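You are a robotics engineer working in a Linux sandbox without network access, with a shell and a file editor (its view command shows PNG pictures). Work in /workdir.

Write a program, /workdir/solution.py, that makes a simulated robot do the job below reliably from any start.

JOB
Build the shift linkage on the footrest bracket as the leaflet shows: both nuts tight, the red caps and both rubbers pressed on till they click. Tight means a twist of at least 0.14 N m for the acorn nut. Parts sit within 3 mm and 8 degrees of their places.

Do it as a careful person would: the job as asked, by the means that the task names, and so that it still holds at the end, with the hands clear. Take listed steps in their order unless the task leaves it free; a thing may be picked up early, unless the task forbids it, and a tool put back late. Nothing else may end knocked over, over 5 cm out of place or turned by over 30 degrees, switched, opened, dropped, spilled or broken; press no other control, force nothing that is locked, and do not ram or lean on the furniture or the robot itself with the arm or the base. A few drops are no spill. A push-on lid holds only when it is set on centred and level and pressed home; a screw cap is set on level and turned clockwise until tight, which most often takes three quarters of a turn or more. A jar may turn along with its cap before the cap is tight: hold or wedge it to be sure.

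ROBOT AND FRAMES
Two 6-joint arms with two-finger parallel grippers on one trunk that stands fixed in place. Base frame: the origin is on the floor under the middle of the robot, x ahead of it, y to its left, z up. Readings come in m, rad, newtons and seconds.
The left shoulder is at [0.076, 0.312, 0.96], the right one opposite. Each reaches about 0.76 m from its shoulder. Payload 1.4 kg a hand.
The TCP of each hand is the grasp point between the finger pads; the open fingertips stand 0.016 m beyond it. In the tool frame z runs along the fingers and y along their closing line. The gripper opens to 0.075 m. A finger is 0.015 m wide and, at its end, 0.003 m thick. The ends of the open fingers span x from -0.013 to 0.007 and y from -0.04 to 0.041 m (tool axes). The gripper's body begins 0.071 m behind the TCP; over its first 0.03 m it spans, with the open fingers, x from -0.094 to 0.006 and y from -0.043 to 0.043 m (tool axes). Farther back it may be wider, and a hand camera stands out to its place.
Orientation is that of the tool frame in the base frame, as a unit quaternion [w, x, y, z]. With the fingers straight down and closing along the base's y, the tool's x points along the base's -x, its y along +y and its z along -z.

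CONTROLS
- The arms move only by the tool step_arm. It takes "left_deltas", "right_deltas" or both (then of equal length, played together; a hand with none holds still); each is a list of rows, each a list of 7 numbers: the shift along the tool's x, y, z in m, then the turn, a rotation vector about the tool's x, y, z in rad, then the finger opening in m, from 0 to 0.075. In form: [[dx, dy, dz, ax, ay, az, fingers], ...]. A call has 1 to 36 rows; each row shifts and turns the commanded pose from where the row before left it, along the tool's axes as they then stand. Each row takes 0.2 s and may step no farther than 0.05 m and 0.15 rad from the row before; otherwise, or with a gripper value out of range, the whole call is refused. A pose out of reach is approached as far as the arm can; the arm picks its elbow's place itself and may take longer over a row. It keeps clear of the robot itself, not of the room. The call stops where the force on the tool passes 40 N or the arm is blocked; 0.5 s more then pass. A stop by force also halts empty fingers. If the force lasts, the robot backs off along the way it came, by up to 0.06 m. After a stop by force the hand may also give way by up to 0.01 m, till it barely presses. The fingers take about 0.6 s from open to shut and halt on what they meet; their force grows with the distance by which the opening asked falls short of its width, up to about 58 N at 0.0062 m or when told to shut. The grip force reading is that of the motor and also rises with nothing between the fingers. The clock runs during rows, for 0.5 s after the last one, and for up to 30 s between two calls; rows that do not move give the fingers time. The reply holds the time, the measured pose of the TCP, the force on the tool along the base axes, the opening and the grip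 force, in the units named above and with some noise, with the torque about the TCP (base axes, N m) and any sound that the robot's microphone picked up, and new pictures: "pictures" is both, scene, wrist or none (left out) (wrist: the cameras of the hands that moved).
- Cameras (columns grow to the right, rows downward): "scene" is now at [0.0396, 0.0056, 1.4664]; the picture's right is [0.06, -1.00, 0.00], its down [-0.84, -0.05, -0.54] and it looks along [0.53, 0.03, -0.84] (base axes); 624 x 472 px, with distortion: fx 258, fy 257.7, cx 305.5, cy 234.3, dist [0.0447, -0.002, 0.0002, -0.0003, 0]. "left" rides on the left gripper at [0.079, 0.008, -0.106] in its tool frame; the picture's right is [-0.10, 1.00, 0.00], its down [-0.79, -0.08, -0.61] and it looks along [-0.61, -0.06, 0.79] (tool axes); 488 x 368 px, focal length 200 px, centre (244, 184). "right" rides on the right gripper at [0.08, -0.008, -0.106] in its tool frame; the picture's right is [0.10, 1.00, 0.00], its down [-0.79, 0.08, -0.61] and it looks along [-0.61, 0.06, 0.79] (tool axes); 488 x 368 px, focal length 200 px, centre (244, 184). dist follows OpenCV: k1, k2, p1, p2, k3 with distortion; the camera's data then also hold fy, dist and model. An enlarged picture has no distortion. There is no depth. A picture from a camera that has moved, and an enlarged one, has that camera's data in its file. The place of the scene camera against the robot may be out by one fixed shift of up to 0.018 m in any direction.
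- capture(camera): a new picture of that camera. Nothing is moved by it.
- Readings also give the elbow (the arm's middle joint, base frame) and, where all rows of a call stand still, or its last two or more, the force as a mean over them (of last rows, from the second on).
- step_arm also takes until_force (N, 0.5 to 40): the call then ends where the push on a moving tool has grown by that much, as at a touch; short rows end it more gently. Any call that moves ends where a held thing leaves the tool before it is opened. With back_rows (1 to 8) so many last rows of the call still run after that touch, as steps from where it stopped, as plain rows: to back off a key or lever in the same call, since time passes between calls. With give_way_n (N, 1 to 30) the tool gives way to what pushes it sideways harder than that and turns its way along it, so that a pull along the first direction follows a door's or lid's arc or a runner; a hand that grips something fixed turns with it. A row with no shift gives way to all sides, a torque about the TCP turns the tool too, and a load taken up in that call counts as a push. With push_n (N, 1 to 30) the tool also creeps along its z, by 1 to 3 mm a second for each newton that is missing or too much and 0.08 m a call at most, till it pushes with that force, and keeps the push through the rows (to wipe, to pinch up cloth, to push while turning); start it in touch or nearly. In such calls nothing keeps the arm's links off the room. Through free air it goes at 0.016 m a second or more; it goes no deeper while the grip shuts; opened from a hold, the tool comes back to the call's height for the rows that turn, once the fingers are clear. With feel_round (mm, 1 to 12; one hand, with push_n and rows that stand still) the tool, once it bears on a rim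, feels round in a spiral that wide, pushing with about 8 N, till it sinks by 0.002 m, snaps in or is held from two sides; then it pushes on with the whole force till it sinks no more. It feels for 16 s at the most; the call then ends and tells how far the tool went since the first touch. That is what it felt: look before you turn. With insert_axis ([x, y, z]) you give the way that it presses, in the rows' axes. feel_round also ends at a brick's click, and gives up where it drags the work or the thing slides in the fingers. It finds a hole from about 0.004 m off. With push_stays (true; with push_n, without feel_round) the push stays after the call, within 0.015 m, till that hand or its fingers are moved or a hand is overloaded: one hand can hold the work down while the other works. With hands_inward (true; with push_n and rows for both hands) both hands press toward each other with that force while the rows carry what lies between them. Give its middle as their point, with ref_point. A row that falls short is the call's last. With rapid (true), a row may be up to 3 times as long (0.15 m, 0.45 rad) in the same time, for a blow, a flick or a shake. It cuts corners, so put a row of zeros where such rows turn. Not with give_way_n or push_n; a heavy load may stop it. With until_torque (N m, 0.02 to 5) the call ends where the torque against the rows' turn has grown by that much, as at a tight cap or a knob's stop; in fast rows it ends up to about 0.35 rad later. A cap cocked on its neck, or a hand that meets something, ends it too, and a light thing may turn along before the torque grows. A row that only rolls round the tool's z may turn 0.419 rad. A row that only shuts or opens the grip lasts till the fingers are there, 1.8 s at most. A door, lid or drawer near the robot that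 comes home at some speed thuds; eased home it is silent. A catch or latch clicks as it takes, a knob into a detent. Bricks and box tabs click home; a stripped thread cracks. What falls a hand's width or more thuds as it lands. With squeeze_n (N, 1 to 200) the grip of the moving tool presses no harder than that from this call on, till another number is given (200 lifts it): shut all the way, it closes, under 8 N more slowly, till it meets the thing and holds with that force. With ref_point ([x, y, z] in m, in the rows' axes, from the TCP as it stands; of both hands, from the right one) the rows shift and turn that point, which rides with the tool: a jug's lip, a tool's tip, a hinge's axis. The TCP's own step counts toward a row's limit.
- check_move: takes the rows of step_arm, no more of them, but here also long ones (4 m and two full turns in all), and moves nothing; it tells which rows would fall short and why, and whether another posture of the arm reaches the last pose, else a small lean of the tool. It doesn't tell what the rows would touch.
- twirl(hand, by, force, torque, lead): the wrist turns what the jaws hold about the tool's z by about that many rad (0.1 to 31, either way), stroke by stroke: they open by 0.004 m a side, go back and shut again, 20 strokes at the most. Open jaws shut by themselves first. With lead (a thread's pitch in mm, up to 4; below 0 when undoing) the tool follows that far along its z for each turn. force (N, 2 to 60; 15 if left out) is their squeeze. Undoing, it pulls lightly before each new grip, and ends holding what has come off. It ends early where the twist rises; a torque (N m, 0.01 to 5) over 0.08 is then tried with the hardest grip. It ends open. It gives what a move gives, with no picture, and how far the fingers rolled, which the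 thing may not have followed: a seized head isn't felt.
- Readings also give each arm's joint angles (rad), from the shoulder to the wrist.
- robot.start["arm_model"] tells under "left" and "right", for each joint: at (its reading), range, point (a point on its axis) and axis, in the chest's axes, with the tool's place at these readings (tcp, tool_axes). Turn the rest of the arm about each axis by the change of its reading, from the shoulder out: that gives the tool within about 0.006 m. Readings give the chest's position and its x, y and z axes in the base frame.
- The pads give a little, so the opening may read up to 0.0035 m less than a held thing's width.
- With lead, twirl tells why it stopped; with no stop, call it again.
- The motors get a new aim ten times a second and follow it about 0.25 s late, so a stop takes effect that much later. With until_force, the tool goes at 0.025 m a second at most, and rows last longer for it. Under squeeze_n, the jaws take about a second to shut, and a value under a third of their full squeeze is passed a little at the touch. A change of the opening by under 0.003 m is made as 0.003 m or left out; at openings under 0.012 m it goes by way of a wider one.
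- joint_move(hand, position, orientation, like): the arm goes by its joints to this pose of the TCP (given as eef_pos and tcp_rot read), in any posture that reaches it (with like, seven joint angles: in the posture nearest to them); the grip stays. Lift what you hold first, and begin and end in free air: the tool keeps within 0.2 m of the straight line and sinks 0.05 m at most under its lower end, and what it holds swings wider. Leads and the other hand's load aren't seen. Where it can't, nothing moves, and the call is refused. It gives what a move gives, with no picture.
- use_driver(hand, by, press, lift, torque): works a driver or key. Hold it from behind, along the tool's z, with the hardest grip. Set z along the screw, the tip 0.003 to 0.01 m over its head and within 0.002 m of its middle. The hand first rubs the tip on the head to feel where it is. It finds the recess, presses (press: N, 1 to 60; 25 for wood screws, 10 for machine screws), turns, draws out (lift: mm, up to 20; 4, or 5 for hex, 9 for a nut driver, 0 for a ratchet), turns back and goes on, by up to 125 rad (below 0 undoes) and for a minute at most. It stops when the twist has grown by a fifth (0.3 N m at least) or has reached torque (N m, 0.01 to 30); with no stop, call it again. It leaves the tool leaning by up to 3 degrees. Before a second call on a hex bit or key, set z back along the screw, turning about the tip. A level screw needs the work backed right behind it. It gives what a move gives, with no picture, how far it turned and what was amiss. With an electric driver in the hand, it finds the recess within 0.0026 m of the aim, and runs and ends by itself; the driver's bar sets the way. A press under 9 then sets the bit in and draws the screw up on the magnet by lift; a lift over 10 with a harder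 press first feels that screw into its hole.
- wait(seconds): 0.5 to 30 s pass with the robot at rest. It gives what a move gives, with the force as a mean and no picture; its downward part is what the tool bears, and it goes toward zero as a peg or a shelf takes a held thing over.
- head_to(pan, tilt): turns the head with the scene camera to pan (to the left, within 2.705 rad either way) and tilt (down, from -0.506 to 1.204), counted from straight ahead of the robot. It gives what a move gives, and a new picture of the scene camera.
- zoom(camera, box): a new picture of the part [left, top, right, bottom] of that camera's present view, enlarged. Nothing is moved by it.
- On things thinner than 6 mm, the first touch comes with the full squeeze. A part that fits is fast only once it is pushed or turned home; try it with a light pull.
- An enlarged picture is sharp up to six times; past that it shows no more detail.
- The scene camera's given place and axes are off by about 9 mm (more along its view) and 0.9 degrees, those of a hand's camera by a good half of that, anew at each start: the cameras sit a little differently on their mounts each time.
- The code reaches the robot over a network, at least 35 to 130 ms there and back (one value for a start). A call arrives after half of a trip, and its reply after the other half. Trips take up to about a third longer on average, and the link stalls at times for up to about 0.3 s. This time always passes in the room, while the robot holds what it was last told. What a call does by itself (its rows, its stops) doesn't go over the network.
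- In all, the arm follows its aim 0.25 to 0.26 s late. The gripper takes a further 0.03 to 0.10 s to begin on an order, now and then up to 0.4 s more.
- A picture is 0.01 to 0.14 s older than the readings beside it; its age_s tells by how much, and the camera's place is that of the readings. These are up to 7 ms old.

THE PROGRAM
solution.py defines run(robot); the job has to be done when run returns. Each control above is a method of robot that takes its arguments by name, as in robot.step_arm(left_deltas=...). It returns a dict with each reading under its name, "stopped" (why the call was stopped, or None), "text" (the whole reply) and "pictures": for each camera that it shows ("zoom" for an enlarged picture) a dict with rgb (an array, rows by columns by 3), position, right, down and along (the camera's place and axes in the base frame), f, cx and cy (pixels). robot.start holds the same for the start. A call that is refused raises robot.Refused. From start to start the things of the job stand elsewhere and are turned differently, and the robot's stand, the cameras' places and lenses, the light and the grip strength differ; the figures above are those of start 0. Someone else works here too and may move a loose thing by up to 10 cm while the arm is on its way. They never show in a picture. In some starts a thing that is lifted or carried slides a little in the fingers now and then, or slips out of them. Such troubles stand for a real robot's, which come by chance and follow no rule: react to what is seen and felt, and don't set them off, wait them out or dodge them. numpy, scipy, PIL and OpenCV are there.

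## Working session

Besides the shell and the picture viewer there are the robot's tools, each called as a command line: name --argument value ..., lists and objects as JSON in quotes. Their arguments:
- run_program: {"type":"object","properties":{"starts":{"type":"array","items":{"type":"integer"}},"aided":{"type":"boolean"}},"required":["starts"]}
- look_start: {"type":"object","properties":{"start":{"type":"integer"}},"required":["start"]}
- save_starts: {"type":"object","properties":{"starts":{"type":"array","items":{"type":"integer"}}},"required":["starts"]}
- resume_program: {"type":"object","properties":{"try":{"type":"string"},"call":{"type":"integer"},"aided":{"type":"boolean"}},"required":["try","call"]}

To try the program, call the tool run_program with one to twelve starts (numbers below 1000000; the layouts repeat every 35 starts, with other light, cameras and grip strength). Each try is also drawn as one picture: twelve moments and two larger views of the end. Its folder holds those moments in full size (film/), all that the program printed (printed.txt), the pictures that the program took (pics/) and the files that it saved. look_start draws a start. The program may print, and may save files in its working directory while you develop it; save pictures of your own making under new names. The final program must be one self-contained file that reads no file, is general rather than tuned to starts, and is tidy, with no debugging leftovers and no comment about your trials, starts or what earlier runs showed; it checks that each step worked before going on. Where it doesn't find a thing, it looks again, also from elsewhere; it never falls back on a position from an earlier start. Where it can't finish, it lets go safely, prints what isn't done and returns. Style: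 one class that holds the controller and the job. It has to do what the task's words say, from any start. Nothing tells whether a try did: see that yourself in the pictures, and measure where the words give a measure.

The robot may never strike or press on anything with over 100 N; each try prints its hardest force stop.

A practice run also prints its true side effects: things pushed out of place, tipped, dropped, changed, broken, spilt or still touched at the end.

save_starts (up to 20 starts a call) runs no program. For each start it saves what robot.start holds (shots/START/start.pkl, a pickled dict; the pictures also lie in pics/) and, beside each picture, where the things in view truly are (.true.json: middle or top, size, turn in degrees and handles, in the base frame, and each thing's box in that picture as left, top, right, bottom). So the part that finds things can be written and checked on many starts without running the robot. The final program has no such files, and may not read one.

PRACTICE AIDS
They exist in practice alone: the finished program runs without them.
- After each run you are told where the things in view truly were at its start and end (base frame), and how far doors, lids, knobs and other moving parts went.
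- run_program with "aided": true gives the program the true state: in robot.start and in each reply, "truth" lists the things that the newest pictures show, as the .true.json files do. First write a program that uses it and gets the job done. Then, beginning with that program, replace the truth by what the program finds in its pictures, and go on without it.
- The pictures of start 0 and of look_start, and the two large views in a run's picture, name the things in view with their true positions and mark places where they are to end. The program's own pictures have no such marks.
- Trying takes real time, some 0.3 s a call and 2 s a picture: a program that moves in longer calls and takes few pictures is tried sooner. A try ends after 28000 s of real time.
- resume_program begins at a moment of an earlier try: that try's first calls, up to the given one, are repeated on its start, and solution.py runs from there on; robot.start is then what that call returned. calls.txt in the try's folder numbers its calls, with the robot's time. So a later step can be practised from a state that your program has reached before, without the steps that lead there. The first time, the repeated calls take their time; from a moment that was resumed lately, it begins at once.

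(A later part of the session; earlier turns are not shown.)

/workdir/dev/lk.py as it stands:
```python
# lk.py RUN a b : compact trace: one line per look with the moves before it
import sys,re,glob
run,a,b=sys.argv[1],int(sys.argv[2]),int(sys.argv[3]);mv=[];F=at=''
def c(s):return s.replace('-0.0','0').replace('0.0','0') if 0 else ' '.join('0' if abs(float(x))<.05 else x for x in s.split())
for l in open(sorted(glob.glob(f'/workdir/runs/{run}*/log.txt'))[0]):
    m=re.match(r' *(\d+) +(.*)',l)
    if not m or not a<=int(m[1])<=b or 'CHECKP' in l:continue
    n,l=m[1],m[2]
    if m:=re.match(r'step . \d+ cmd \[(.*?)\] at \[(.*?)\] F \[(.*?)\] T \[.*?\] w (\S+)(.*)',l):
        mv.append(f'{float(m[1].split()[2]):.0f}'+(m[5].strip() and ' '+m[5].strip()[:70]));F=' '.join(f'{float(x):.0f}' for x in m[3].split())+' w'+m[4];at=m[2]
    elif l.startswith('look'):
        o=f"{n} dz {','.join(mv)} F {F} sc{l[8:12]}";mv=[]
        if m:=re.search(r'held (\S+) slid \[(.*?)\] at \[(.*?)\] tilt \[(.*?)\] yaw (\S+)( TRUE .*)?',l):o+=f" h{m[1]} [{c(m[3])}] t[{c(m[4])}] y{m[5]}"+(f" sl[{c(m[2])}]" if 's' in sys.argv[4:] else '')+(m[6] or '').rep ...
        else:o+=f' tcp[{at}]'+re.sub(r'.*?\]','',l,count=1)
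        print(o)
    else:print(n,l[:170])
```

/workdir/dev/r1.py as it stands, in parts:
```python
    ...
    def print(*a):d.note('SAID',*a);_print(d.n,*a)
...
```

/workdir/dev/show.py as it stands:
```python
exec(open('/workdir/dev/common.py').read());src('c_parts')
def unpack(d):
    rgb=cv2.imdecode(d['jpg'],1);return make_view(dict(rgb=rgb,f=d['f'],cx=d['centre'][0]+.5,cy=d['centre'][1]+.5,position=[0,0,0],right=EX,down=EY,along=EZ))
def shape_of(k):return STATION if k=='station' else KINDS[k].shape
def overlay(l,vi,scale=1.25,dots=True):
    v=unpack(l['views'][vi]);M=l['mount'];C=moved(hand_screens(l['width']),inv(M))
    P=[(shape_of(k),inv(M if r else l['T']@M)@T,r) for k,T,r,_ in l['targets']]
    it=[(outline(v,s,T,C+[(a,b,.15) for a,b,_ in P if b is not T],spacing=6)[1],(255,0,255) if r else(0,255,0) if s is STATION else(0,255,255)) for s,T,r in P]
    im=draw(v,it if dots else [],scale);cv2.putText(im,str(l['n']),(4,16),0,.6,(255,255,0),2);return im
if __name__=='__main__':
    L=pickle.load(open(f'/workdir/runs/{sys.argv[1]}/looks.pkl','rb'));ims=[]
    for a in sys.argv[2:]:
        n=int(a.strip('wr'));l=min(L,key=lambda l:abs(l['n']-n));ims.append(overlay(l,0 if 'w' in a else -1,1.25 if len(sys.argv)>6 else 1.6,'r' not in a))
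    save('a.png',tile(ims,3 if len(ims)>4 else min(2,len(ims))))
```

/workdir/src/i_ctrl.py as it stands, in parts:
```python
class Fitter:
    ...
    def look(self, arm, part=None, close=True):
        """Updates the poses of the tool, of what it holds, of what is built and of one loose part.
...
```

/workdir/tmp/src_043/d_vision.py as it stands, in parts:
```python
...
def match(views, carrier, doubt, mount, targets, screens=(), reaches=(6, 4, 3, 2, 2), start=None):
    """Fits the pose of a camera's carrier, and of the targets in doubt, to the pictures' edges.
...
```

```bash
cd /workdir; rm -rf runs/045*/pics; grep -n -E "STEP rod|PICK rod|PLACE rod" runs/045_start{4,6,8,14}/log.txt | cut -c1-220; python3 dev/lk.py 045_start6 850 955 s | cut -c1-220
```

```text
runs/045_start4/log.txt:694: 864 STEP rod cpu 171 sim 1167
runs/045_start4/log.txt:699: 873 PICK rod left cost 1.63 direct from [119.7 -10.2 16.4] z [4.9 -1.7 -8.5] x [0.8 9.9 -1.5] place z [4.9 -1.8 -8.5] x [0.9 9.8 -1.5] open 21.2
runs/045_start4/log.txt:722: 902 PLACE rod
runs/045_start4/log.txt:810:1023 PICK rod left cost 2.64 direct from [120.5 -2.5 16.7] z [6.3 -2.8 -7.2] x [1.3 9.6 -2.6] place z [6.0 -3.5 -7.2] x [2.3 9.4 -2.6] open 21.2
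runs/045_start4/log.txt:836:1055 PLACE rod
runs/045_start6/log.txt:691: 849 STEP rod cpu 157 sim 1129
runs/045_start6/log.txt:696: 858 PICK rod left cost 2.49 direct from [119.8 -10.1 16.4] z [6.3 -1.7 -7.5] x [1.1 9.8 -1.3] place z [6.3 -1.8 -7.5] x [1.2 9.8 -1.3] open 21.2
runs/045_start6/log.txt:721: 890 PLACE rod
runs/045_start6/log.txt:806:1000 PICK rod left cost 5.63 direct from [126.9 -9.4 12.9] z [6.4 -1.7 -7.5] x [1.0 9.9 -1.3] place z [6.3 -1.8 -7.5] x [1.2 9.8 -1.3] open 14.2
runs/045_start6/log.txt:832:1033 PLACE rod
runs/045_start8/log.txt:791: 988 STEP rod cpu 185 sim 1226
runs/045_start8/log.txt:796: 997 PICK rod left cost 1.62 direct from [119.9 -10.1 16.6] z [4.9 -1.7 -8.5] x [0.9 9.8 -1.5] place z [4.9 -1.8 -8.5] x [0.9 9.8 -1.5] open 21.2
runs/045_start8/log.txt:813:1020 PLACE rod
runs/045_start14/log.txt:676: 828 STEP rod cpu 160 sim 1063
runs/045_start14/log.txt:681: 837 PICK rod left cost 0.55 direct from [119.7 -10.3 16.2] z [4.9 1.7 -8.5] x [-0.9 9.8 1.5] place z [4.9 1.7 -8.5] x [-0.8 9.9 1.5] open 21.2
runs/045_start14/log.txt:707: 869 PLACE rod
858 SURVEY rod 1.06 cap 1.80 cap 1.72 peg 1.75 t0.07 toe 1.61 t0.58
858 TRUTH bus[-5.0 40.0 34.0]t0 lev[-2.0 22.0 54.0]t0 was[-5.0 40.0 43.0]t0 arm[-23.0 -101.0 42.0]t0 nut[-5.0 39.0 54.0]t0 nut[-5.0 -101.0 54.0]t0
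858 PICK rod left cost 2.49 direct from [119.8 -10.1 16.4] z [6.3 -1.7 -7.5] x [1.1 9.8 -1.3] place z [6.3 -1.8 -7.5] x [1.2 9.8 -1.3] open 21.2
862 dz 214,-210,-55 F -3 1 1 w21.1/0 sc0.86 tcp[83.2 -27.4 70.6] aim 0.0 built 0.00 0.04 0.47 0.00 0.00 0.00 lv 1.0 rod 0.56 at [120.9 -10.7 16.1] -0.9
865 dz -18 F -4 3 2 w21.0/0 sc0.45 tcp[92.5 -29.0 58.2] aim 5.1 built 0.00 0.04 0.00 0.00 0.00 0.00 lv 1.0 rod 0.44 at [121.3 -10.2 15.9] -0.7
868 dz -6 F -2 2 2 w21.0/0 sc0.84 tcp[95.4 -29.3 55.8] aim 8.0 built 0.00 0.04 0.00 0.00 0.00 0.00 lv 1.0 rod 0.51 at [121.2 -10.6 15.7] -0.8
876 dz -18,0,0,-0,0,-0 F 2 -1 2 w21.1/0 sc0.81 tcp[112.2 -30.2 40.0] aim 11.1 built 0.00 0.04 0.00 0.00 0.00 0.00 lv 1.0 rod 0.47 at [120.8 -12.2 15.5] -1.4
880 dz -0,-0 F 0 -0 2 w21.1/0 sc0.80 tcp[106.1 -28.6 39.8] aim 10.6 built 0.00 0.02 0.00 0.00 0.00 0.00 lv 1.0 rod 0.51 at [121.5 -10.5 15.3] -0.6
884 dz 1,-10 F -2 1 2 w21.1/0 sc0.81 tcp[111.2 -27.0 33.4] aim 14.0 built 0.00 0.03 0.00 0.00 0.00 0.00 lv 1.0 rod 0.50 at [121.4 -10.8 15.0] -1.0
887 dz 0 {'squeeze_n': 45} F -1 0 4 w5.7/45 sc0.81 tcp[112.1 -27.5 32.9] aim 13.9 built 0.00 0.02 0.00 0.00 0.00 0.00 lv 1.0 rod 0.38 at [123.9 -11.8 15.2] -1.2
890 dz 25 F -1 1 -0 w5.7/45 sc0.75 h0.55 [117.5 -8.0 16.5] t[1.9 0.4] y-1.9 sl[0.5 -0.3 0 0.2 -1.8 -0.4] T [116 -8 23] t4 y-1
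890 PLACE rod
893 dz 51 F -1 0 -0 w5.7/45 sc0.46 h0.63 [-49.7 -27.2 83.0] t[2.3 1.8] y-1.9 sl[0.5 -0.8 0.2 0.4 -2.9 -0.5] T [-50 -27 86] t4 y-1
901 dz -17,1,1,2,1,1 F -2 1 0 w5.7/45 sc0.71 h0.61 [-51.4 -23.2 66.2] t[0.5 4.0] y-0.5 sl[0.5 -0.8 0.2 0.4 -2.9 -0.5] T [-51 -23 70] t3 y1
906 dz 0,0,-0 F 0 -1 0 w5.7/45 sc0.69 h0.65 [-50.6 -22.7 65.8] t[0.2 4.4] y-0.3 sl[0.5 -0.8 0.2 0.4 -2.9 -0.5] T [-50 -23 69] t3 y1
909 dz -2 F 0 -0 -1 w5.7/44 sc0.59 h0.62 [-49.1 -22.6 66.5] t[-0.2 4.5] y-0.2 sl[0.5 -0.8 0.2 0.4 -2.9 -0.5] T [-49 -22 70] t3 y1
912 dz -2 F 2 -2 -0 w5.7/45 sc0.68 h0.65 [-48.9 -22.0 65.9] t[-0.2 4.4] y-0.3 sl[0.5 -0.8 0.2 0.4 -2.9 -0.5] T [-49 -22 69] t3 y1
915 dz -6 F -1 2 -0 w5.7/45 sc0.62 h0.70 [-52.4 -18.6 61.2] t[0.5 4.0] y-0.4 sl[0.5 -0.8 0.2 0.4 -2.9 -0.5] T [-52 -19 65] t3 y1
918 dz -2 F -1 0 0 w5.7/45 sc0.70 h0.63 [-52.5 -19.5 55.9] t[1.0 3.8] y-0.3 sl[0.5 -0.8 0.2 0.4 -2.9 -0.5] T [-52 -19 60] t3 y1
918 TAP 4 True
925 dz -0,0,-0,-0,0 F 0 2 -0 w5.7/45 sc0.61 h0.65 [-47.5 -29.5 55.9] t[-0.1 4.3] y0.1 sl[0.5 -0.8 0.2 0.4 -2.9 -0.5] T [-47 -29 59] t3 y1
928 dz 0 F 1 1 0 w5.7/44 sc0.67 h0.64 [-49.2 -29.8 55.8] t[-0.1 4.5] y0.0 sl[0.5 -0.8 0.2 0.4 -2.9 -0.5] T [-49 -30 59] t3 y1
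931 dz -3 F 1 -0 1 w5.7/45 sc0.67 h0.66 [-49.3 -29.9 55.5] t[-0.2 4.4] y0.0 sl[0.5 -0.8 0.2 0.4 -2.9 -0.5] T [-49 -30 59] t3 y1
934 dz -2 F 0 0 1 w5.7/45 sc0.66 h0.65 [-49.3 -29.8 55.5] t[-0.2 4.5] y-0.0 sl[0.5 -0.8 0.2 0.4 -2.9 -0.5] T [-49 -30 59] t3 y1
937 dz -6 F 1 -1 2 w5.7/45 sc0.70 h0.65 [-49.4 -30.2 55.4] t[-0.3 4.6] y0.0 sl[0.5 -0.8 0.2 0.4 -2.9 -0.5] T [-49 -30 59] t3 y1
940 dz -6 F -1 1 2 w5.7/44 sc0.51 h0.57 [-49.3 -30.0 55.4] t[-0.2 4.6] y0.0 sl[0.5 -0.8 0.2 0.4 -2.9 -0.5] T [-51 -31 57] t4 y1
943 dz -6 F 2 -1 -1 w5.7/46 sc0.68 h0.61 [-51.6 -31.7 50.9] t[0.5 4.8] y-0.3 sl[0.5 -0.8 0.2 0.4 -2.9 -0.5] T [-51 -31 55] t4 y1
946 dz -6 F 2 -1 1 w5.7/45 sc0.71 h0.60 [-51.7 -31.7 47.0] t[0.8 5.0] y-0.4 sl[0.5 -0.8 0.2 0.4 -2.9 -0.5] T [-51 -31 51] t4 y1
946 TAP 4 True
949 dz -5 F 2 -0 -0 w5.7/45 sc0.62 h0.57 [-51.9 -31.5 39.8] t[1.0 3.5] y-0.4 sl[0.5 -0.8 0.2 0.4 -2.9 -0.5] T [-51 -31 44] t4 y1
951 dz  F 2 -0 -0 w5.7/45 sc0.62 h0.53 [-51.1 -31.5 39.3] t[1.3 4.0] y0.1 sl[0.6 -0.5 1.1 0.5 -2.9 -1.2] T [-51 -31 44] t4 y1
951 SAID rod: an eye of the rod has missed its pin
954 dz 4 F -2 1 1 w5.7/45 sc0.72 h0.62 [108.5 -4.1 22.9] t[2.9 -4.7] y1.4 sl[-0.1 -1.1 1.7 0.2 2.0 -1.2] T [107 -4 30] t9 y2
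```

```bash
cd /workdir; OMP_NUM_THREADS=1 python3 dev/show.py 045_start6 912w 918w 931w 940w 946w 951w
```

```text
(no output)
```

View /workdir/tmp/a.png

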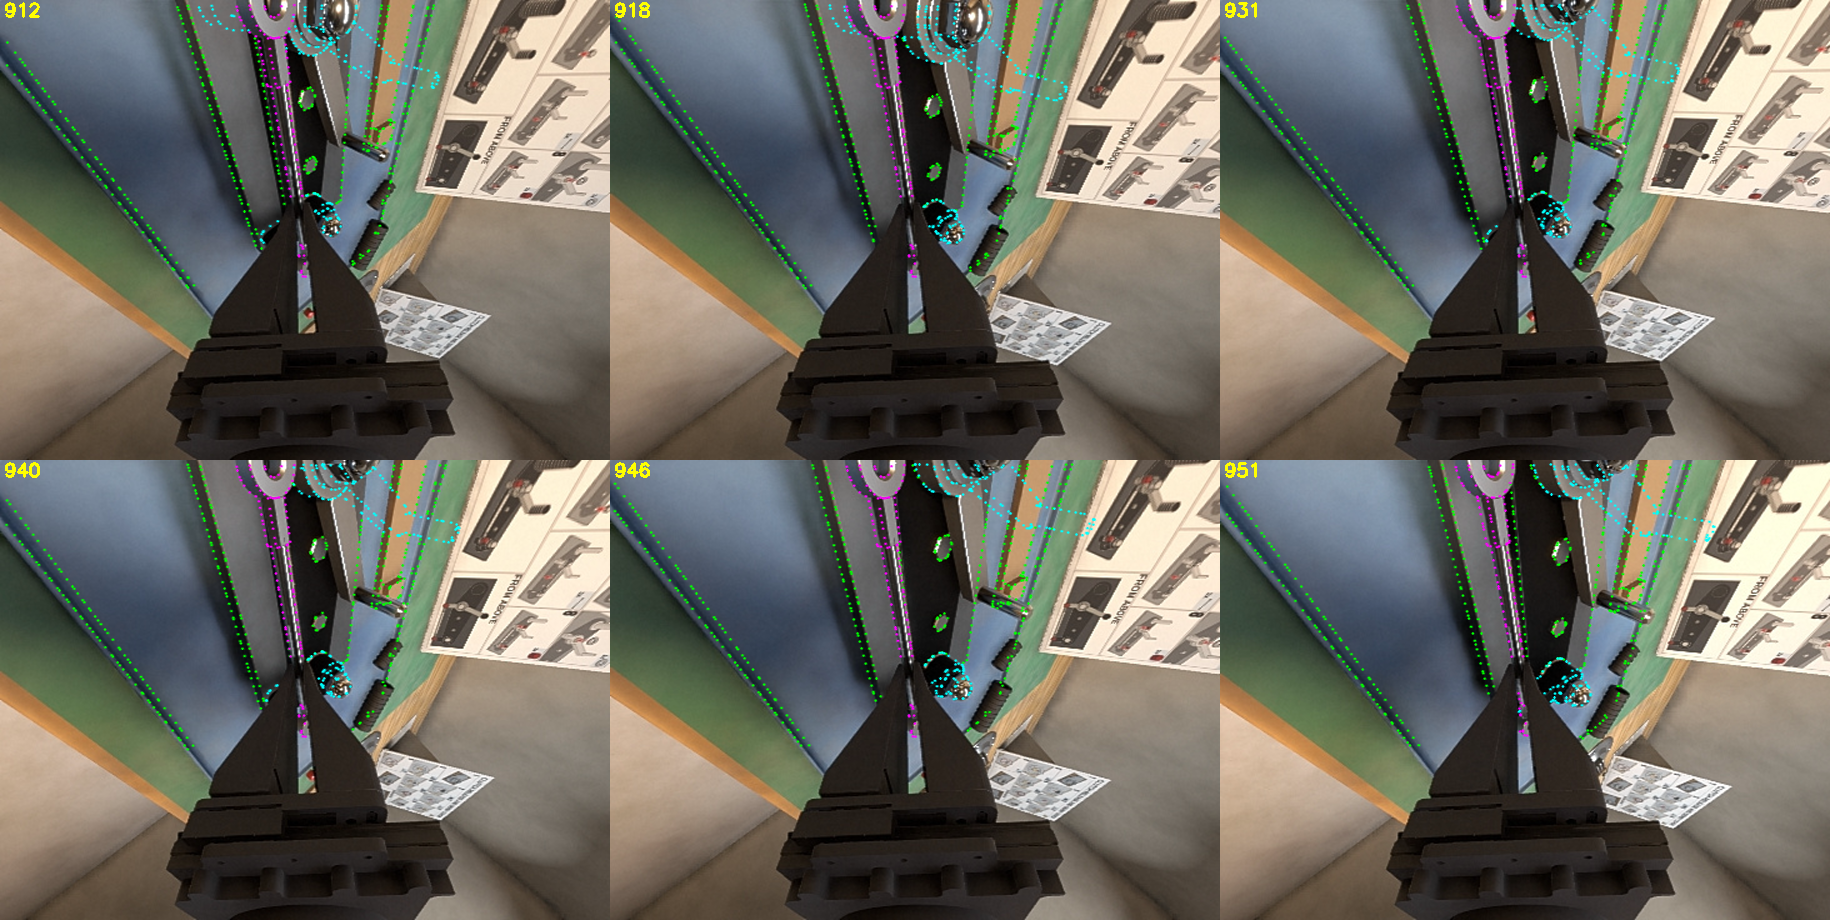

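```bash
cd /workdir; for s in 4 6 8 13; do echo == $s; grep -E "STEP|PICK|TRUTH" runs/045_start$s/log.txt | sed -n '/STEP shift arm/,$p' | sed -E 's/bus\[[^]]*\]t0 //; s/was\[.*//; s/ cost/ c/; s/from.*place/place/' | cut -c1-150 | head -22; done; python3 - <<'E'
import re
for s in (6,8,13):
    o=[]
    for l in open(f'/workdir/runs/045_start{s}/log.txt'):
        m=re.match(r' *(\d+) +look.*built \S+ (\S+) .*lv (\S+)',l)
        if m and int(m[1])>380:o.append(f'{m[1]}:{m[2][1:]}/{float(m[3]):.0f}')
    print(s,' '.join(o[:85]))
E
```

```text
== 4
 302 STEP shift arm cpu 82 sim 297
 311 TRUTH bus[-5.0 40.0 35.0]t3 lev[11.0 29.0 54.0]t4 
 311 PICK arm right c 0.05 relay place z [-0.3 1.7 -9.8] x [1.7 -9.7 -1.7] open 46.7
 342 TRUTH bus[-5.0 40.0 35.0]t3 lev[11.0 29.0 54.0]t4 
 342 PICK arm right c 0.27 direct place z [2.6 2.2 -9.4] x [-7.2 -6.0 -3.4] open 46.7
 420 STEP pivot nut cpu 106 sim 402
 429 TRUTH bus[-5.0 40.0 35.0]t4 lev[11.0 29.0 54.0]t4 
 429 PICK nut left c 0.5 direct place z [0.9 -1.5 -9.8] x [-4.9 8.5 -1.7] open 34
 665 STEP shaft nut cpu 139 sim 798
 674 TRUTH lev[10.0 30.0 54.0]t1 
 674 PICK nut right c 0.73 direct place z [1.7 3.0 -9.4] x [-4.7 -8.1 -3.4] open 34
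 864 STEP rod cpu 171 sim 1167
 873 TRUTH lev[10.0 30.0 54.0]t1 
 873 PICK rod left c 1.63 direct place z [4.9 -1.8 -8.5] x [0.9 9.8 -1.5] open 21.2
1023 TRUTH lev[11.0 30.0 54.0]t1 
1023 PICK rod left c 2.64 direct place z [6.0 -3.5 -7.2] x [2.3 9.4 -2.6] open 21.2
1167 TRUTH lev[10.0 30.0 54.0]t1 
1175 TRUTH lev[10.0 30.0 54.0]t1 
1183 TRUTH lev[10.0 30.0 54.0]t1 
1191 TRUTH lev[10.0 30.0 54.0]t1 
1199 TRUTH lev[10.0 30.0 54.0]t1 
1207 TRUTH lev[10.0 30.0 54.0]t1 
== 6
 273 STEP shift arm cpu 78 sim 273
 282 TRUTH bus[-5.0 40.0 34.0]t1 lev[11.0 29.0 54.0]t1 
 282 PICK arm right c 0.12 direct place z [3.2 1.2 -9.4] x [-8.8 -3.2 -3.4] open 46.7
 398 STEP pivot nut cpu 96 sim 357
 407 TRUTH lev[11.0 29.0 54.0]t2 
 407 PICK nut left c 0.74 direct place z [3.0 1.7 -9.4] x [-8.1 -4.7 -3.4] open 34
 623 STEP shaft nut cpu 123 sim 740
 632 TRUTH lev[-2.0 22.0 54.0]t0 
 632 PICK nut right c 0.84 direct place z [1.7 3.0 -9.4] x [-4.7 -8.1 -3.4] open 34
 849 STEP rod cpu 157 sim 1129
 858 TRUTH lev[-2.0 22.0 54.0]t0 
 858 PICK rod left c 2.49 direct place z [6.3 -1.8 -7.5] x [1.2 9.8 -1.3] open 21.2
1000 TRUTH lev[-3.0 22.0 54.0]t1 
1000 PICK rod left c 5.63 direct place z [6.3 -1.8 -7.5] x [1.2 9.8 -1.3] open 14.2
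1157 TRUTH lev[-2.0 23.0 54.0]t1 
1184 TRUTH lev[-2.0 23.0 54.0]t1 
1192 TRUTH lev[-2.0 23.0 54.0]t1 
1200 TRUTH lev[-2.0 23.0 54.0]t1 
1208 TRUTH lev[-2.0 23.0 54.0]t1 
1216 TRUTH lev[-2.0 23.0 54.0]t1 
1224 TRUTH lev[-2.0 23.0 54.0]t1 
== 8
 316 STEP shift arm cpu 82 sim 289
 325 TRUTH bus[-5.0 40.0 34.0]t2 lev[10.0 29.0 54.0]t2 
 325 PICK arm left c 2.71 direct place z [5.4 4.5 -7.1] x [-5.4 -4.5 -7.1] open 46.7
 398 TRUTH bus[-5.0 40.0 35.0]t2 lev[10.0 29.0 54.0]t2 
 398 PICK arm right c 0.03 relay place z [0.9 1.5 -9.8] x [-4.9 -8.5 -1.7] open 46.7
 441 TRUTH lev[10.0 29.0 54.0]t3 
 441 PICK arm right c 0.14 direct place z [2.6 2.2 -9.4] x [-7.2 -6.0 -3.4] open 46.7
 516 STEP pivot nut cpu 118 sim 458
 525 TRUTH bus[-5.0 40.0 35.0]t3 lev[10.0 29.0 54.0]t3 
 525 PICK nut left c 0.22 direct place z [0.9 -1.5 -9.8] x [-4.9 8.5 -1.7] open 34
 767 STEP shaft nut cpu 156 sim 846
 776 TRUTH lev[9.0 29.0 54.0]t0 
 776 PICK nut right c 0.58 direct place z [1.7 3.0 -9.4] x [-4.7 -8.1 -3.4] open 34
 988 STEP rod cpu 185 sim 1226
 997 TRUTH lev[9.0 29.0 54.0]t1 
 997 PICK rod left c 1.62 direct place z [4.9 -1.8 -8.5] x [0.9 9.8 -1.5] open 21.2
1146 TRUTH lev[14.0 36.0 54.0]t1 
1154 TRUTH lev[14.0 36.0 54.0]t1 
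1162 TRUTH lev[14.0 36.0 54.0]t1 
1170 TRUTH lev[14.0 36.0 54.0]t1 
1178 TRUTH lev[14.0 36.0 54.0]t1 
1186 TRUTH lev[14.0 36.0 54.0]t1 
== 13
 318 STEP shift arm cpu 85 sim 288
 327 TRUTH lev[11.0 30.0 54.0]t2 
 327 PICK arm right c 0.19 direct place z [0.0 -0.0 -10.0] x [-7.7 6.4 -0.0] open 46.7
 392 STEP pivot nut cpu 98 sim 350
 401 TRUTH lev[11.0 30.0 54.0]t3 
 401 PICK nut left c 0.0 direct place z [0.0 -0.0 -10.0] x [-5.0 8.7 -0.0] open 34
 430 TRUTH lev[11.0 30.0 54.0]t3 
 430 PICK nut right c 1.5 direct place z [0.9 3.3 -9.4] x [-2.4 -9.1 -3.4] open 34
 681 STEP shaft nut cpu 135 sim 785
6 381:.64/0 384:.64/0 387:.65/0 390:.66/0 393:.25/0 398:.74/-0 410:.49/-1 413:.73/0 416:.83/1 419:.78/2 424:.79/2 427:.81/1 430:.74/4 433:.62/2 436:.73/1 441:.70/1 444:.72/1 447:.42/1 450:.74/1 453:.73/1 456:.74/1 459:.73/1 466:.64/1 485:.24/1 499:.22/1 515:.21/1 533:.23/1 547:.23/1 562:.25/1 579:.23/1 595:.21/1 623:.19/1 635:.00/1 638:.00/1 641:.00/1 644:.00/1 647:.00/1 650:.00/1 658:.00/1 666:.00/1 671:.00/1 679:.00/1 682:.00/1 685:.00/1 688:.22/1 693:.08/1 696:.10/1 699:.07/1 702:.08/1 705:.08/1 708:.08/1 711:.07/1 718:.11/1 732:.14/1 745:.06/1 757:.18/1 768:.08/1 781:.06/1 793:.12/1 810:.12/1 823:.17/1 849:.22/1 862:.04/1 865:.04/1 868:.04/1 876:.04/1 880:.02/1 884:.03/1 887:.02/1 890:.05/1 893:.11/-10 901:.22/-10 906:.23/-10 909:.13/-10 912:.18/-10 915:.15/-10 918:.28/-10 925:.28/-10 928:.27/-10 931:.28/-10 934:.31/-10 937:.32/-9 940:.19/-9 943:.36/-8 946:.35/-7
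8 385:.00/1 401:.61/1 404:.59/1 407:.60/-2 410:.65/-1 413:.65/-3 416:.64/-6 419:.00/-6 422:.00/-6 429:.00/-6 444:.00/-6 447:.00/-6 450:.00/-6 453:.00/-6 456:.00/-6 459:.00/-6 462:.69/-0 469:.65/-1 472:.65/-1 476:.65/0 479:.69/-0 482:.65/-1 485:.64/-0 488:.69/-1 491:.63/-1 496:.67/-1 499:.65/-2 502:.65/-2 505:.65/-2 508:.61/-1 511:.62/-2 516:.64/1 528:.00/1 531:.00/1 534:.00/1 537:.00/1 540:.00/1 544:.00/1 548:.00/1 553:.00/1 556:.00/1 562:.00/1 565:.00/1 568:.00/1 571:.57/1 575:.73/2 583:.74/2 586:.76/2 589:.74/2 592:.76/2 595:.78/2 598:.75/2 602:.75/2 608:.77/2 614:.77/2 617:.78/2 620:.77/2 623:.78/2 626:.79/2 629:.79/2 632:.80/1 635:.80/2 638:.80/2 645:.75/2 657:.64/1 668:.71/1 680:.75/1 691:.76/1 704:.74/-2 715:.47/-2 726:.68/-2 741:.65/-2 767:.67/-4 779:.59/-5 782:.65/-5 785:.63/-5 788:.68/-6 792:.67/-7 795:.79/-6 801:.76/-6 808:.81/-6 813:.81/-6 816:.73/-6 819:.65/-6 822:.59/-4
13 381:.74/1 384:.75/1 387:.77/1 392:.66/2 404:.58/2 407:.66/2 410:.66/3 413:.65/2 416:.69/2 420:.59/1 433:.00/1 436:.00/1 439:.00/1 442:.00/1 446:.00/1 449:.00/1 452:.00/1 456:.00/1 459:.00/1 462:.00/1 465:.77/1 473:.72/1 479:.73/2 482:.75/3 485:.73/2 488:.74/2 491:.76/2 494:.77/2 497:.78/2 504:.77/2 523:.66/5 541:.64/6 560:.41/9 576:.78/10 592:.29/10 609:.29/10 625:.28/10 639:.26/10 681:.36/10
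```

```bash
cd /workdir; OMP_NUM_THREADS=1 python3 dev/show.py 045_start6 459w 466w 485w; cp tmp/a.png tmp/b.png; python3 dev/lk.py 045_start6 456 486 | cut -c1-200; grep -E "^ *(46[0-9]|47[0-9]) step" runs/045_start6/log.txt | cut -c1-150; echo; python3 dev/lk.py 045_start13 636 682 | cut -c1-250;  grep -E "^ *(6[67][0-9]|68[0-9]) step" runs/045_start13/log.txt | cut -c1-190 | tail -8
```

```text
456 dz  F  sc0.84 h0.81 [-4.4 40.4 54.3] t[-0.2 -0.1] y30.7 T [-5 40 63] t0 y210
459 dz -4 F -0 1 3 w18.1/32 sc0.84 h0.83 [-4.4 40.4 54.3] t[-0.3 -0.1] y30.7 T [-5 40 63] t0 y210
463 TAP 4 True
466 dz -0,11,25,-23,0 F -3 2 0 w30.1/0 sc0.73 tcp[-7.1 37.4 74.5] aim 1.5 built 1.00 0.64 0.37 0.88 lv 1.0
485 dz -10,-4,-0 {'until_torque': 0.14, 'squeeze_n': 20},0,3,4,1,-1 {'until_torque': 0.14, 'squeeze_n': 20},0,-5,-3,1,-0 {'until_torque': 0.14, 'squeeze_n': 20},0,2,-0 {'until_torque': 0.14, 'squeeze_
 460 step l 11 cmd [-0.5 2.3 -0.1] at [-6.7 41.3 72.7] F [-2.1 0.9 3.0] T [0.04 0.06 0.04] w 18.1/32   
 461 step l 3 cmd [5.2 -1.1 10.6] at [-7.3 39.6 72.9] F [0.3 -0.3 1.9] T [ 0.07  0.16 -0.05] w 18.1/32   
 462 step l 2 cmd [14.3 -8.8 25.3] at [-6.5 40.2 74.3] F [0.9 0.3 -4.8] T [ 0.    0.05 -0.02] w 18.1/32   
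 463 step l 3 cmd [-14.9 8.1 -23.2] at [-6.8 41.0 73.1] F [1.1 0.0 2.4] T [ 0.06  0.23 -0.02] w 18.1/31   
 464 step l 11 cmd [2.6 -0.6 0.3] at [-7.1 37.4 74.5] F [-3.4 2.2 0.0] T [-0.04  0.01  0.01] w 30.1/0   
 467 step l 1 cmd [0.3 0.3 -9.7] at [-5.7 39.1 69.2] F [-0.1 -0.9 0.1] T [ 0.01  0.07 -0.02] w 30.1/0   
 468 step l 1 cmd [-1.1 -0.3 -3.7] at [-7.4 37.9 64.6] F [0.2 -0.2 0.5] T [0.01 0.01 0.02] w 30.1/0   
 469 step l 11 cmd [-0.5 3.9 -0.3] at [-8.1 40.4 63.8] F [1.1 -0.1 2.0] T [-0.12 -0.07  0.03] w 18.8/16 {'until_torque': 0.14, 'squeeze_n': 20}  
 470 step l 11 cmd [3.9 -0.9 0.5] at [-6.5 38.3 62.2] F [1.7 -0.5 -0.5] T [0.01 0.01 0.02] w 29.8/0   
 471 step l 1 cmd [-0.6 0.2 3.3] at [-8.1 38.9 61.1] F [2.4 -1.1 1.1] T [ 0.    0.   -0.03] w 29.8/0   
 472 step l 1 cmd [0.4 -0.3 4.5] at [-7.5 40.6 64.1] F [2.9 -2.3 -0.2] T [ 0.03  0.03 -0.04] w 29.8/0   
 473 step l 1 cmd [0.0 -1.4 0.9] at [-7.7 36.9 66.7] F [3.5 -2.3 -0.4] T [ 0.03  0.08 -0.03] w 29.8/0   
 474 step l 11 cmd [-0.9 4.7 -0.7] at [-8.8 41.8 66.4] F [-1.9 0.7 -0.1] T [-0.01  0.    0.03] w 18.8/16 {'until_torque': 0.14, 'squeeze_n': 20}  
 475 step l 11 cmd [3.9 -2.4 0.4] at [-8.9 35.8 70.5] F [-2.1 1.5 -0.6] T [-0.03 -0.04  0.  ] w 29.7/0   
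 476 step l 1 cmd [1.2 1.7 -5.0] at [-6.7 36.2 68.6] F [2.1 -1.9 0.3] T [ 0.02  0.03 -0.02] w 29.7/0   
 477 step l 1 cmd [-0.3 1.5 -3.1] at [-8.4 38.5 63.4] F [-3.2 2.0 0.4] T [-0.03 -0.01 -0.01] w 29.7/0   
 478 step l 1 cmd [0.7 -0.0 1.4] at [-8.4 37.8 63.8] F [-0.6 0.8 0.2] T [-0.02  0.01  0.02] w 29.7/0   
 479 step l 11 cmd [0.2 4.6 -0.5] at [-8.9 40.8 63.8] F [2.8 -3.0 0.3] T [0.04 0.1  0.03] w 18.8/16 {'until_torque': 0.14, 'squeeze_n': 20}  

639 dz 0 {'until_torque': 0.14, 'squeeze_n': 20},-0 F -4 -4 0 w30.3/0 sc0.77 tcp[-4.7 38.7 71.2] aim 3.4 built 0.81 0.26 0.38 0.00 lv 9.9
681 dz -6,-2,0 {'until_torque': 0.14, 'squeeze_n': 20},-0,1,4,3,-1,0 {'until_torque': 0.14, 'squeeze_n': 20},-0,-4,-3,2,5,2,0 {'until_torque': 0.14, 'squeeze_n': 20},-0,-7,1,2,0 {'until_torque': 0.14, 'squeeze_n': 20} stopped in row 11 (right hand),0
681 BUILT pivot nut 0.83 [0.0 0.0 0.0 0.0 -0.0 -54.9] True
681 STEP shaft nut cpu 135 sim 785
681 SAID shaft nut: the right arm finds no free way
681 SAID shaft nut: the right arm finds no free way
681 SAID shaft nut: the right arm finds no free way
681 SAID shaft nut: the right arm finds no free way
681 SAID shaft nut: the right arm finds no free way
681 SAID shaft nut: the right arm finds no free way
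681 SAID shaft nut: the right arm finds no free way
681 SAID shaft nut: the right arm finds no free way
681 SAID shaft nut: the right arm finds no free way
681 SAID shaft nut: the right arm finds no free way
681 SAID the shaft nut is given up
681 SAID the right arm finds no free way
681 SAID Not done: shaft nut, rod, lever's cap, shift arm's cap, peg rubber, toe rubber
 672 step r 2 cmd [0.0 0.0 0.0] at [-7.7 39.4 64.6] F [-0.2 -2.0 0.4] T [-0.06  0.    0.25] w 18.0/44   
 673 step r 2 cmd [0.0 0.1 0.0] at [-5.7 41.3 68.0] F [2.4 3.5 0.7] T [-0.25  0.11  0.26] w 18.3/44 {'squeeze_n': 45}  
 674 step r 2 cmd [0.0 0.0 0.0] at [-7.6 39.2 64.8] F [0.3 -0.1 0.1] T [-0.07 -0.01  0.28] w 18.3/43   
 675 step r 2 cmd [-0.0 0.0 0.0] at [-7.7 39.6 64.8] F [0.0 -1.2 -0.1] T [-0.06 -0.04  0.35] w 18.3/45 {'squeeze_n': 45}  
 676 step r 2 cmd [0.0 0.0 0.0] at [-7.7 39.6 64.9] F [-0.3 -0.4 -0.4] T [-0.07  0.01  0.32] w 18.3/44   
 677 step r 3 cmd [0.0 0.0 0.0] at [-7.7 39.6 64.9] F [0.0 -0.3 -0.8] T [-0.07  0.04  0.25] w 18.3/44   
 678 step r 2 cmd [0.0 0.0 0.0] at [-7.3 39.1 62.4] F [1.2 1.3 1.2] T [0.   0.03 0.03] w 28.2/0   
 679 step r 4 cmd [-0.4 -0.9 17.7] at [-8.9 38.4 78.1] F [-2.1 -2.5 0.0] T [ 0.02  0.   -0.01] w 28.2/0   
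```

View /workdir/tmp/b.png

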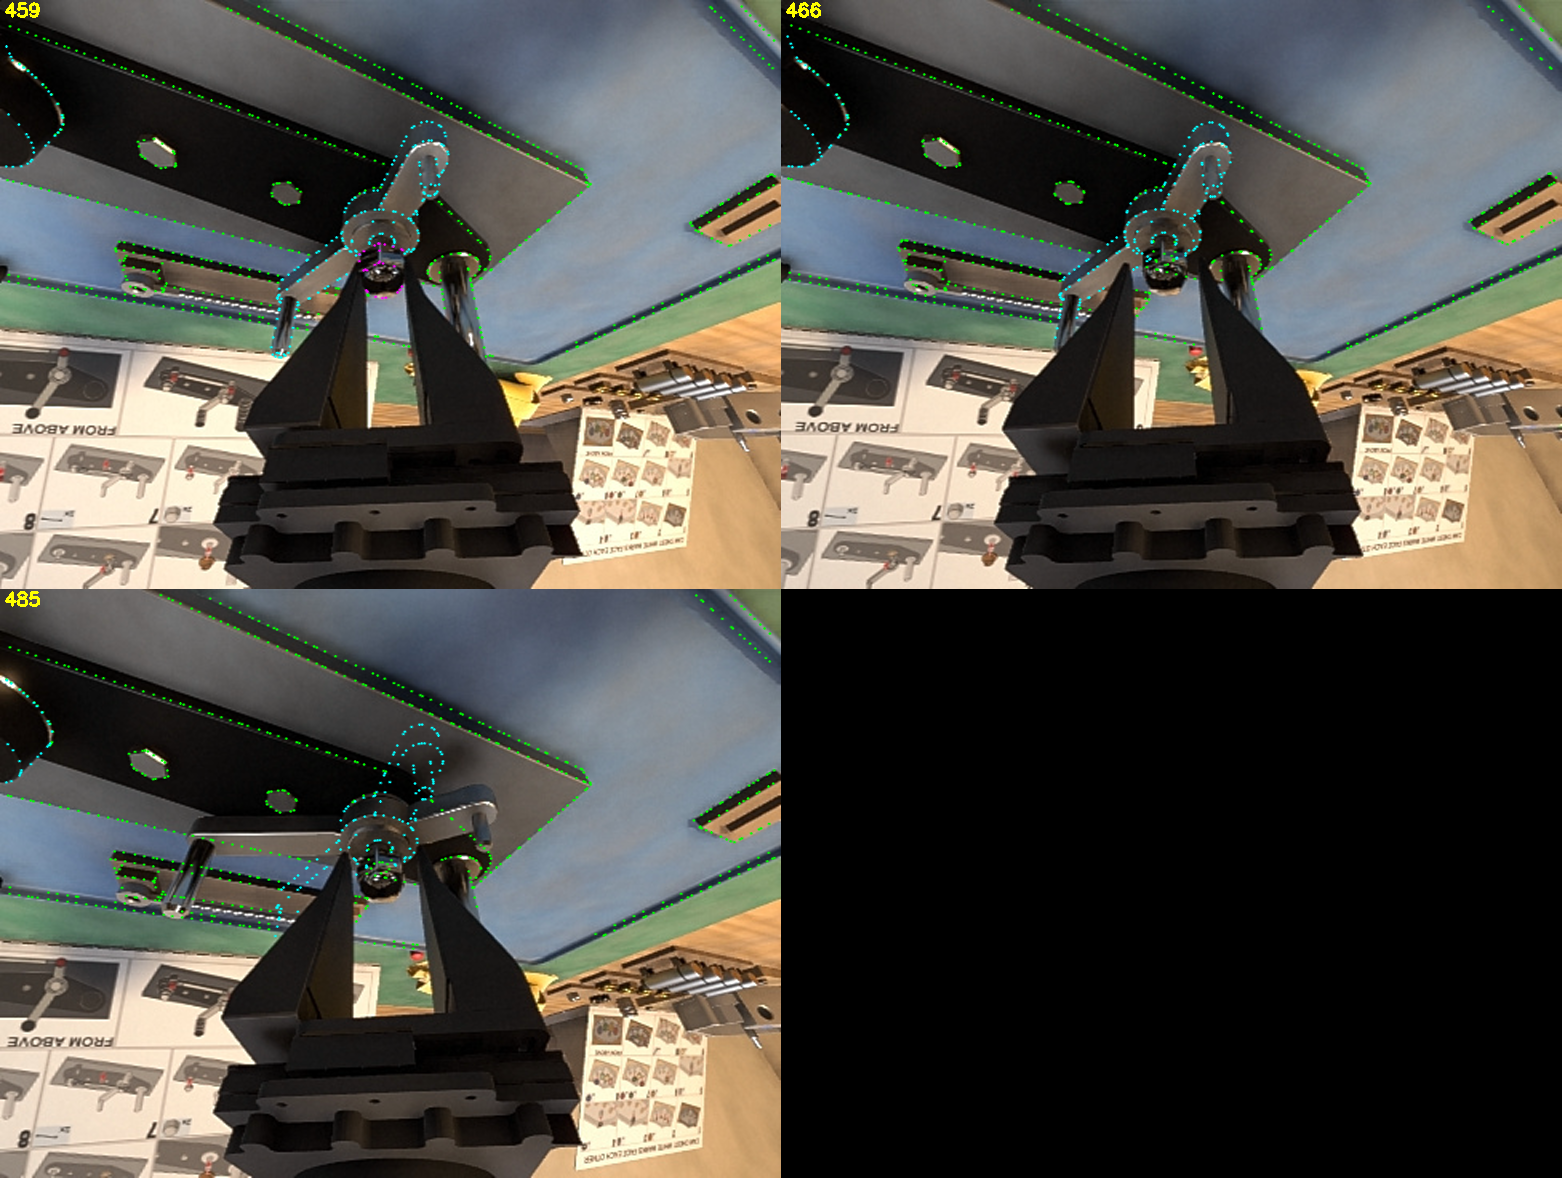

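```bash
cd /workdir; python3 dev/lk.py 045_start4 896 1002 s | cut -c1-170; OMP_NUM_THREADS=1 python3 dev/show.py 045_start4 930w 960w 998w 930 960 998
```

```text
896 dz  F  sc0.75 tcp[] aim 10.4 built 0.00 0.64 0.00 0.00 0.00 0.00 lv -0.4 rod 0.39 at [120.6 -10.9 15.5] -0.5
899 dz 0 {'squeeze_n': 45} F -0 0 2 w5.9/48 sc0.73 tcp[115.2 -26.8 28.5] aim 7.8 built 0.00 0.58 0.00 0.00 0.00 0.00 lv -0.4 rod 0.47 at [120.2 -10.0 15.5] -0.0
902 dz 25 F 3 -0 -2 w5.9/47 sc0.73 h0.48 [109.8 -5.0 18.1] t[3.0 -1.4] y-0.1 sl[0.1 0.1 -0.7 0 0.3 -0.1] T [110 -5 22] t3 y0
902 PLACE rod
905 dz 62 F 3 -2 -2 w5.9/47 sc0.75 h0.49 [-49.2 -27.2 83.6] t[0.2 0.3] y-0.0 sl[-0.1 0.6 -0.8 -0.2 -0.2 -0.5] T [-49 -27 86] t0 y0
908 dz -16 F -1 -0 0 w5.9/47 sc0.76 h0.49 [-50.6 -30.1 67.9] t[-0.1 4.1] y-0.5 sl[-0.1 0.6 -0.8 -0.2 -0.2 -0.5] T [-51 -30 70] t4 y-1
911 dz -1 F 1 0 0 w5.9/48 sc0.77 h0.49 [-49.7 -30.7 68.2] t[-0.2 4.5] y-0.3 sl[-0.1 0.6 -0.8 -0.2 -0.2 -0.5] T [-50 -31 71] t4 y-1
914 dz -1 F 0 -0 -1 w5.9/48 sc0.77 h0.50 [-50.3 -29.7 66.9] t[-0.2 4.5] y-0.3 sl[-0.1 0.6 -0.8 -0.2 -0.2 -0.5] T [-50 -30 69] t4 y-1
917 dz -2 F -0 1 0 w5.9/47 sc0.76 h0.51 [-50.0 -28.5 66.1] t[-0.1 4.6] y0.1 sl[-0.1 0.6 -0.8 -0.2 -0.2 -0.5] T [-50 -29 69] t4 y0
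920 dz -3 F -1 0 -1 w5.9/47 sc0.73 h0.52 [-49.9 -28.3 63.2] t[0.1 4.6] y0.1 sl[-0.1 0.6 -0.8 -0.2 -0.2 -0.5] T [-50 -29 66] t4 y0
923 dz -2 F -0 1 -1 w5.9/48 sc0.77 h0.54 [-50.1 -28.4 60.7] t[0.2 4.6] y0.3 sl[-0.1 0.6 -0.8 -0.2 -0.2 -0.5] T [-50 -29 63] t4 y0
926 dz -2 F -0 1 -0 w5.9/48 sc0.73 h0.56 [-49.8 -28.8 56.8] t[0.2 4.5] y0.3 sl[-0.1 0.6 -0.8 -0.2 -0.2 -0.5] T [-50 -29 59] t4 y0
926 TAP 4 True
929 dz -1 F -1 2 1 w5.9/48 sc0.72 h0.55 [-49.8 -28.9 56.3] t[0.1 4.6] y0.2 sl[-0.1 0.6 -0.8 -0.2 -0.2 -0.5] T [-50 -29 59] t4 y0
932 dz -2 F -1 0 2 w5.9/47 sc0.73 h0.60 [-49.7 -28.9 54.5] t[0 4.7] y0.2 sl[-0.1 0.6 -0.8 -0.2 -0.2 -0.5] T [-50 -29 57] t4 y0
935 dz -3 F -1 1 2 w5.9/48 sc0.73 h0.59 [-49.7 -29.0 54.4] t[0 4.7] y0.3 sl[-0.1 0.6 -0.8 -0.2 -0.2 -0.5] T [-50 -29 57] t4 y0
938 dz -3 F -3 1 2 w5.9/48 sc0.72 h0.58 [-49.6 -29.2 54.1] t[-0.1 4.8] y0.3 sl[-0.1 0.6 -0.8 -0.2 -0.2 -0.5] T [-50 -29 57] t4 y0
941 dz -5 F -3 1 5 w5.9/47 sc0.73 h0.57 [-49.6 -29.2 54.1] t[-0.2 4.7] y0.4 sl[-0.1 0.6 -0.8 -0.2 -0.2 -0.5] T [-50 -29 57] t4 y0
944 dz -5 F -2 2 4 w5.9/48 sc0.72 h0.54 [-49.6 -29.3 54.1] t[-0.1 4.6] y0.4 sl[-0.1 0.6 -0.8 -0.2 -0.2 -0.5] T [-50 -29 56] t4 y0
947 dz -5 F -1 1 2 w5.9/47 sc0.71 h0.55 [-49.6 -29.3 54.0] t[-0.2 4.6] y0.4 sl[-0.1 0.6 -0.8 -0.2 -0.2 -0.5] T [-50 -29 56] t5 y0
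950 dz -5 F -1 2 4 w5.9/48 sc0.71 h0.52 [-49.6 -29.4 53.9] t[-0.2 4.6] y0.4 sl[-0.1 0.6 -0.8 -0.2 -0.2 -0.5] T [-50 -30 56] t5 y0
950 TAP 4 False
954 dz 25,3 F -1 0 -0 w5.9/47 sc0.71 h0.55 [-50.3 -29.5 54.4] t[-0.1 4.0] y0.2 sl[-0.2 0.4 -1.3 -0.1 0.2 -0.2] T [-50 -30 56] t4 y0
959 dz 1,1,0 F 0 -0 -0 w5.9/47 sc0.68 h0.52 [-51.4 -29.5 55.1] t[0.1 4.1] y-0.3 sl[-0.2 0.4 -1.3 -0.1 0.2 -0.2] T [-51 -30 57] t4 y-1
965 dz 0,1,0,0 F -1 2 -2 w5.9/48 sc0.70 h0.53 [-51.2 -29.5 56.2] t[0.2 4.2] y-0.2 sl[-0.2 0.4 -1.3 -0.1 0.2 -0.2] T [-51 -30 58] t5 y-1
969 dz -0,-0 F -1 1 -0 w5.9/47 sc0.72 h0.54 [-51.0 -29.6 56.2] t[0.5 4.0] y-0.1 sl[-0.2 0.4 -1.3 -0.1 0.2 -0.2] T [-50 -30 58] t4 y-1
972 dz -2 F -0 1 0 w5.9/48 sc0.74 h0.54 [-50.4 -29.5 56.3] t[0.4 4.2] y0.2 sl[-0.2 0.4 -1.3 -0.1 0.2 -0.2] T [-50 -30 58] t5 y0
975 dz -2 F 0 0 0 w5.9/48 sc0.70 h0.51 [-50.4 -29.4 54.8] t[0.2 4.4] y0.2 sl[-0.2 0.4 -1.3 -0.1 0.2 -0.2] T [-50 -30 57] t5 y0
978 dz -2 F -1 1 2 w5.9/47 sc0.66 h0.52 [-50.3 -29.4 53.7] t[0.2 4.5] y0.2 sl[-0.2 0.4 -1.3 -0.1 0.2 -0.2] T [-50 -30 56] t5 y0
981 dz -5 F -2 1 4 w5.9/47 sc0.66 h0.51 [-50.1 -29.6 53.3] t[0 4.7] y0.4 sl[-0.2 0.4 -1.3 -0.1 0.2 -0.2] T [-49 -30 55] t5 y0
984 dz -5 F -3 1 4 w5.9/48 sc0.66 h0.51 [-50.1 -29.7 53.0] t[-0.2 4.9] y0.4 sl[-0.2 0.4 -1.3 -0.1 0.2 -0.2] T [-49 -30 55] t5 y0
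987 dz -5 F -2 0 3 w5.9/47 sc0.64 h0.50 [-50.0 -29.7 52.9] t[-0.2 4.9] y0.5 sl[-0.2 0.4 -1.3 -0.1 0.2 -0.2] T [-49 -30 55] t5 y0
990 dz -5 F -0 1 4 w5.9/48 sc0.65 h0.49 [-50.1 -29.8 52.5] t[-0.1 4.9] y0.4 sl[-0.2 0.4 -1.3 -0.1 0.2 -0.2] T [-50 -30 55] t5 y0
993 dz -5 F -2 0 4 w5.9/48 sc0.64 h0.49 [-50.1 -30.6 51.2] t[0 5.1] y0.2 sl[-0.2 0.4 -1.3 -0.1 0.2 -0.2] T [-50 -31 53] t5 y0
996 dz -5 F 0 0 2 w5.9/47 sc0.64 h0.64 [-48.8 -35.0 42.5] t[0.4 9.3] y-3.2 sl[-3.8 0.7 1.5 -0.3 -5.3 -0.6] T [-50 -31 48] t3 y0
996 TAP 7 True
998 dz  F 0 0 2 w5.9/47 sc0.64 h0.64 [-49.2 -34.2 43.2] t[0.4 9.0] y-3.1 sl[-3.2 0.7 0.6 -0.3 -5.0 -0.6] T [-50 -31 48] t3 y0
998 SAID rod: an eye of the rod has missed its pin
1001 dz -11 F 0 0 3 w5.9/47 sc0.67 h0.42 [102.6 -15.6 29.9] t[4.8 3.1] y0.1 sl[-7.4 0.6 -3.5 0.7 -2.5 -2.1] T [102 -9 34] t14 y5
```

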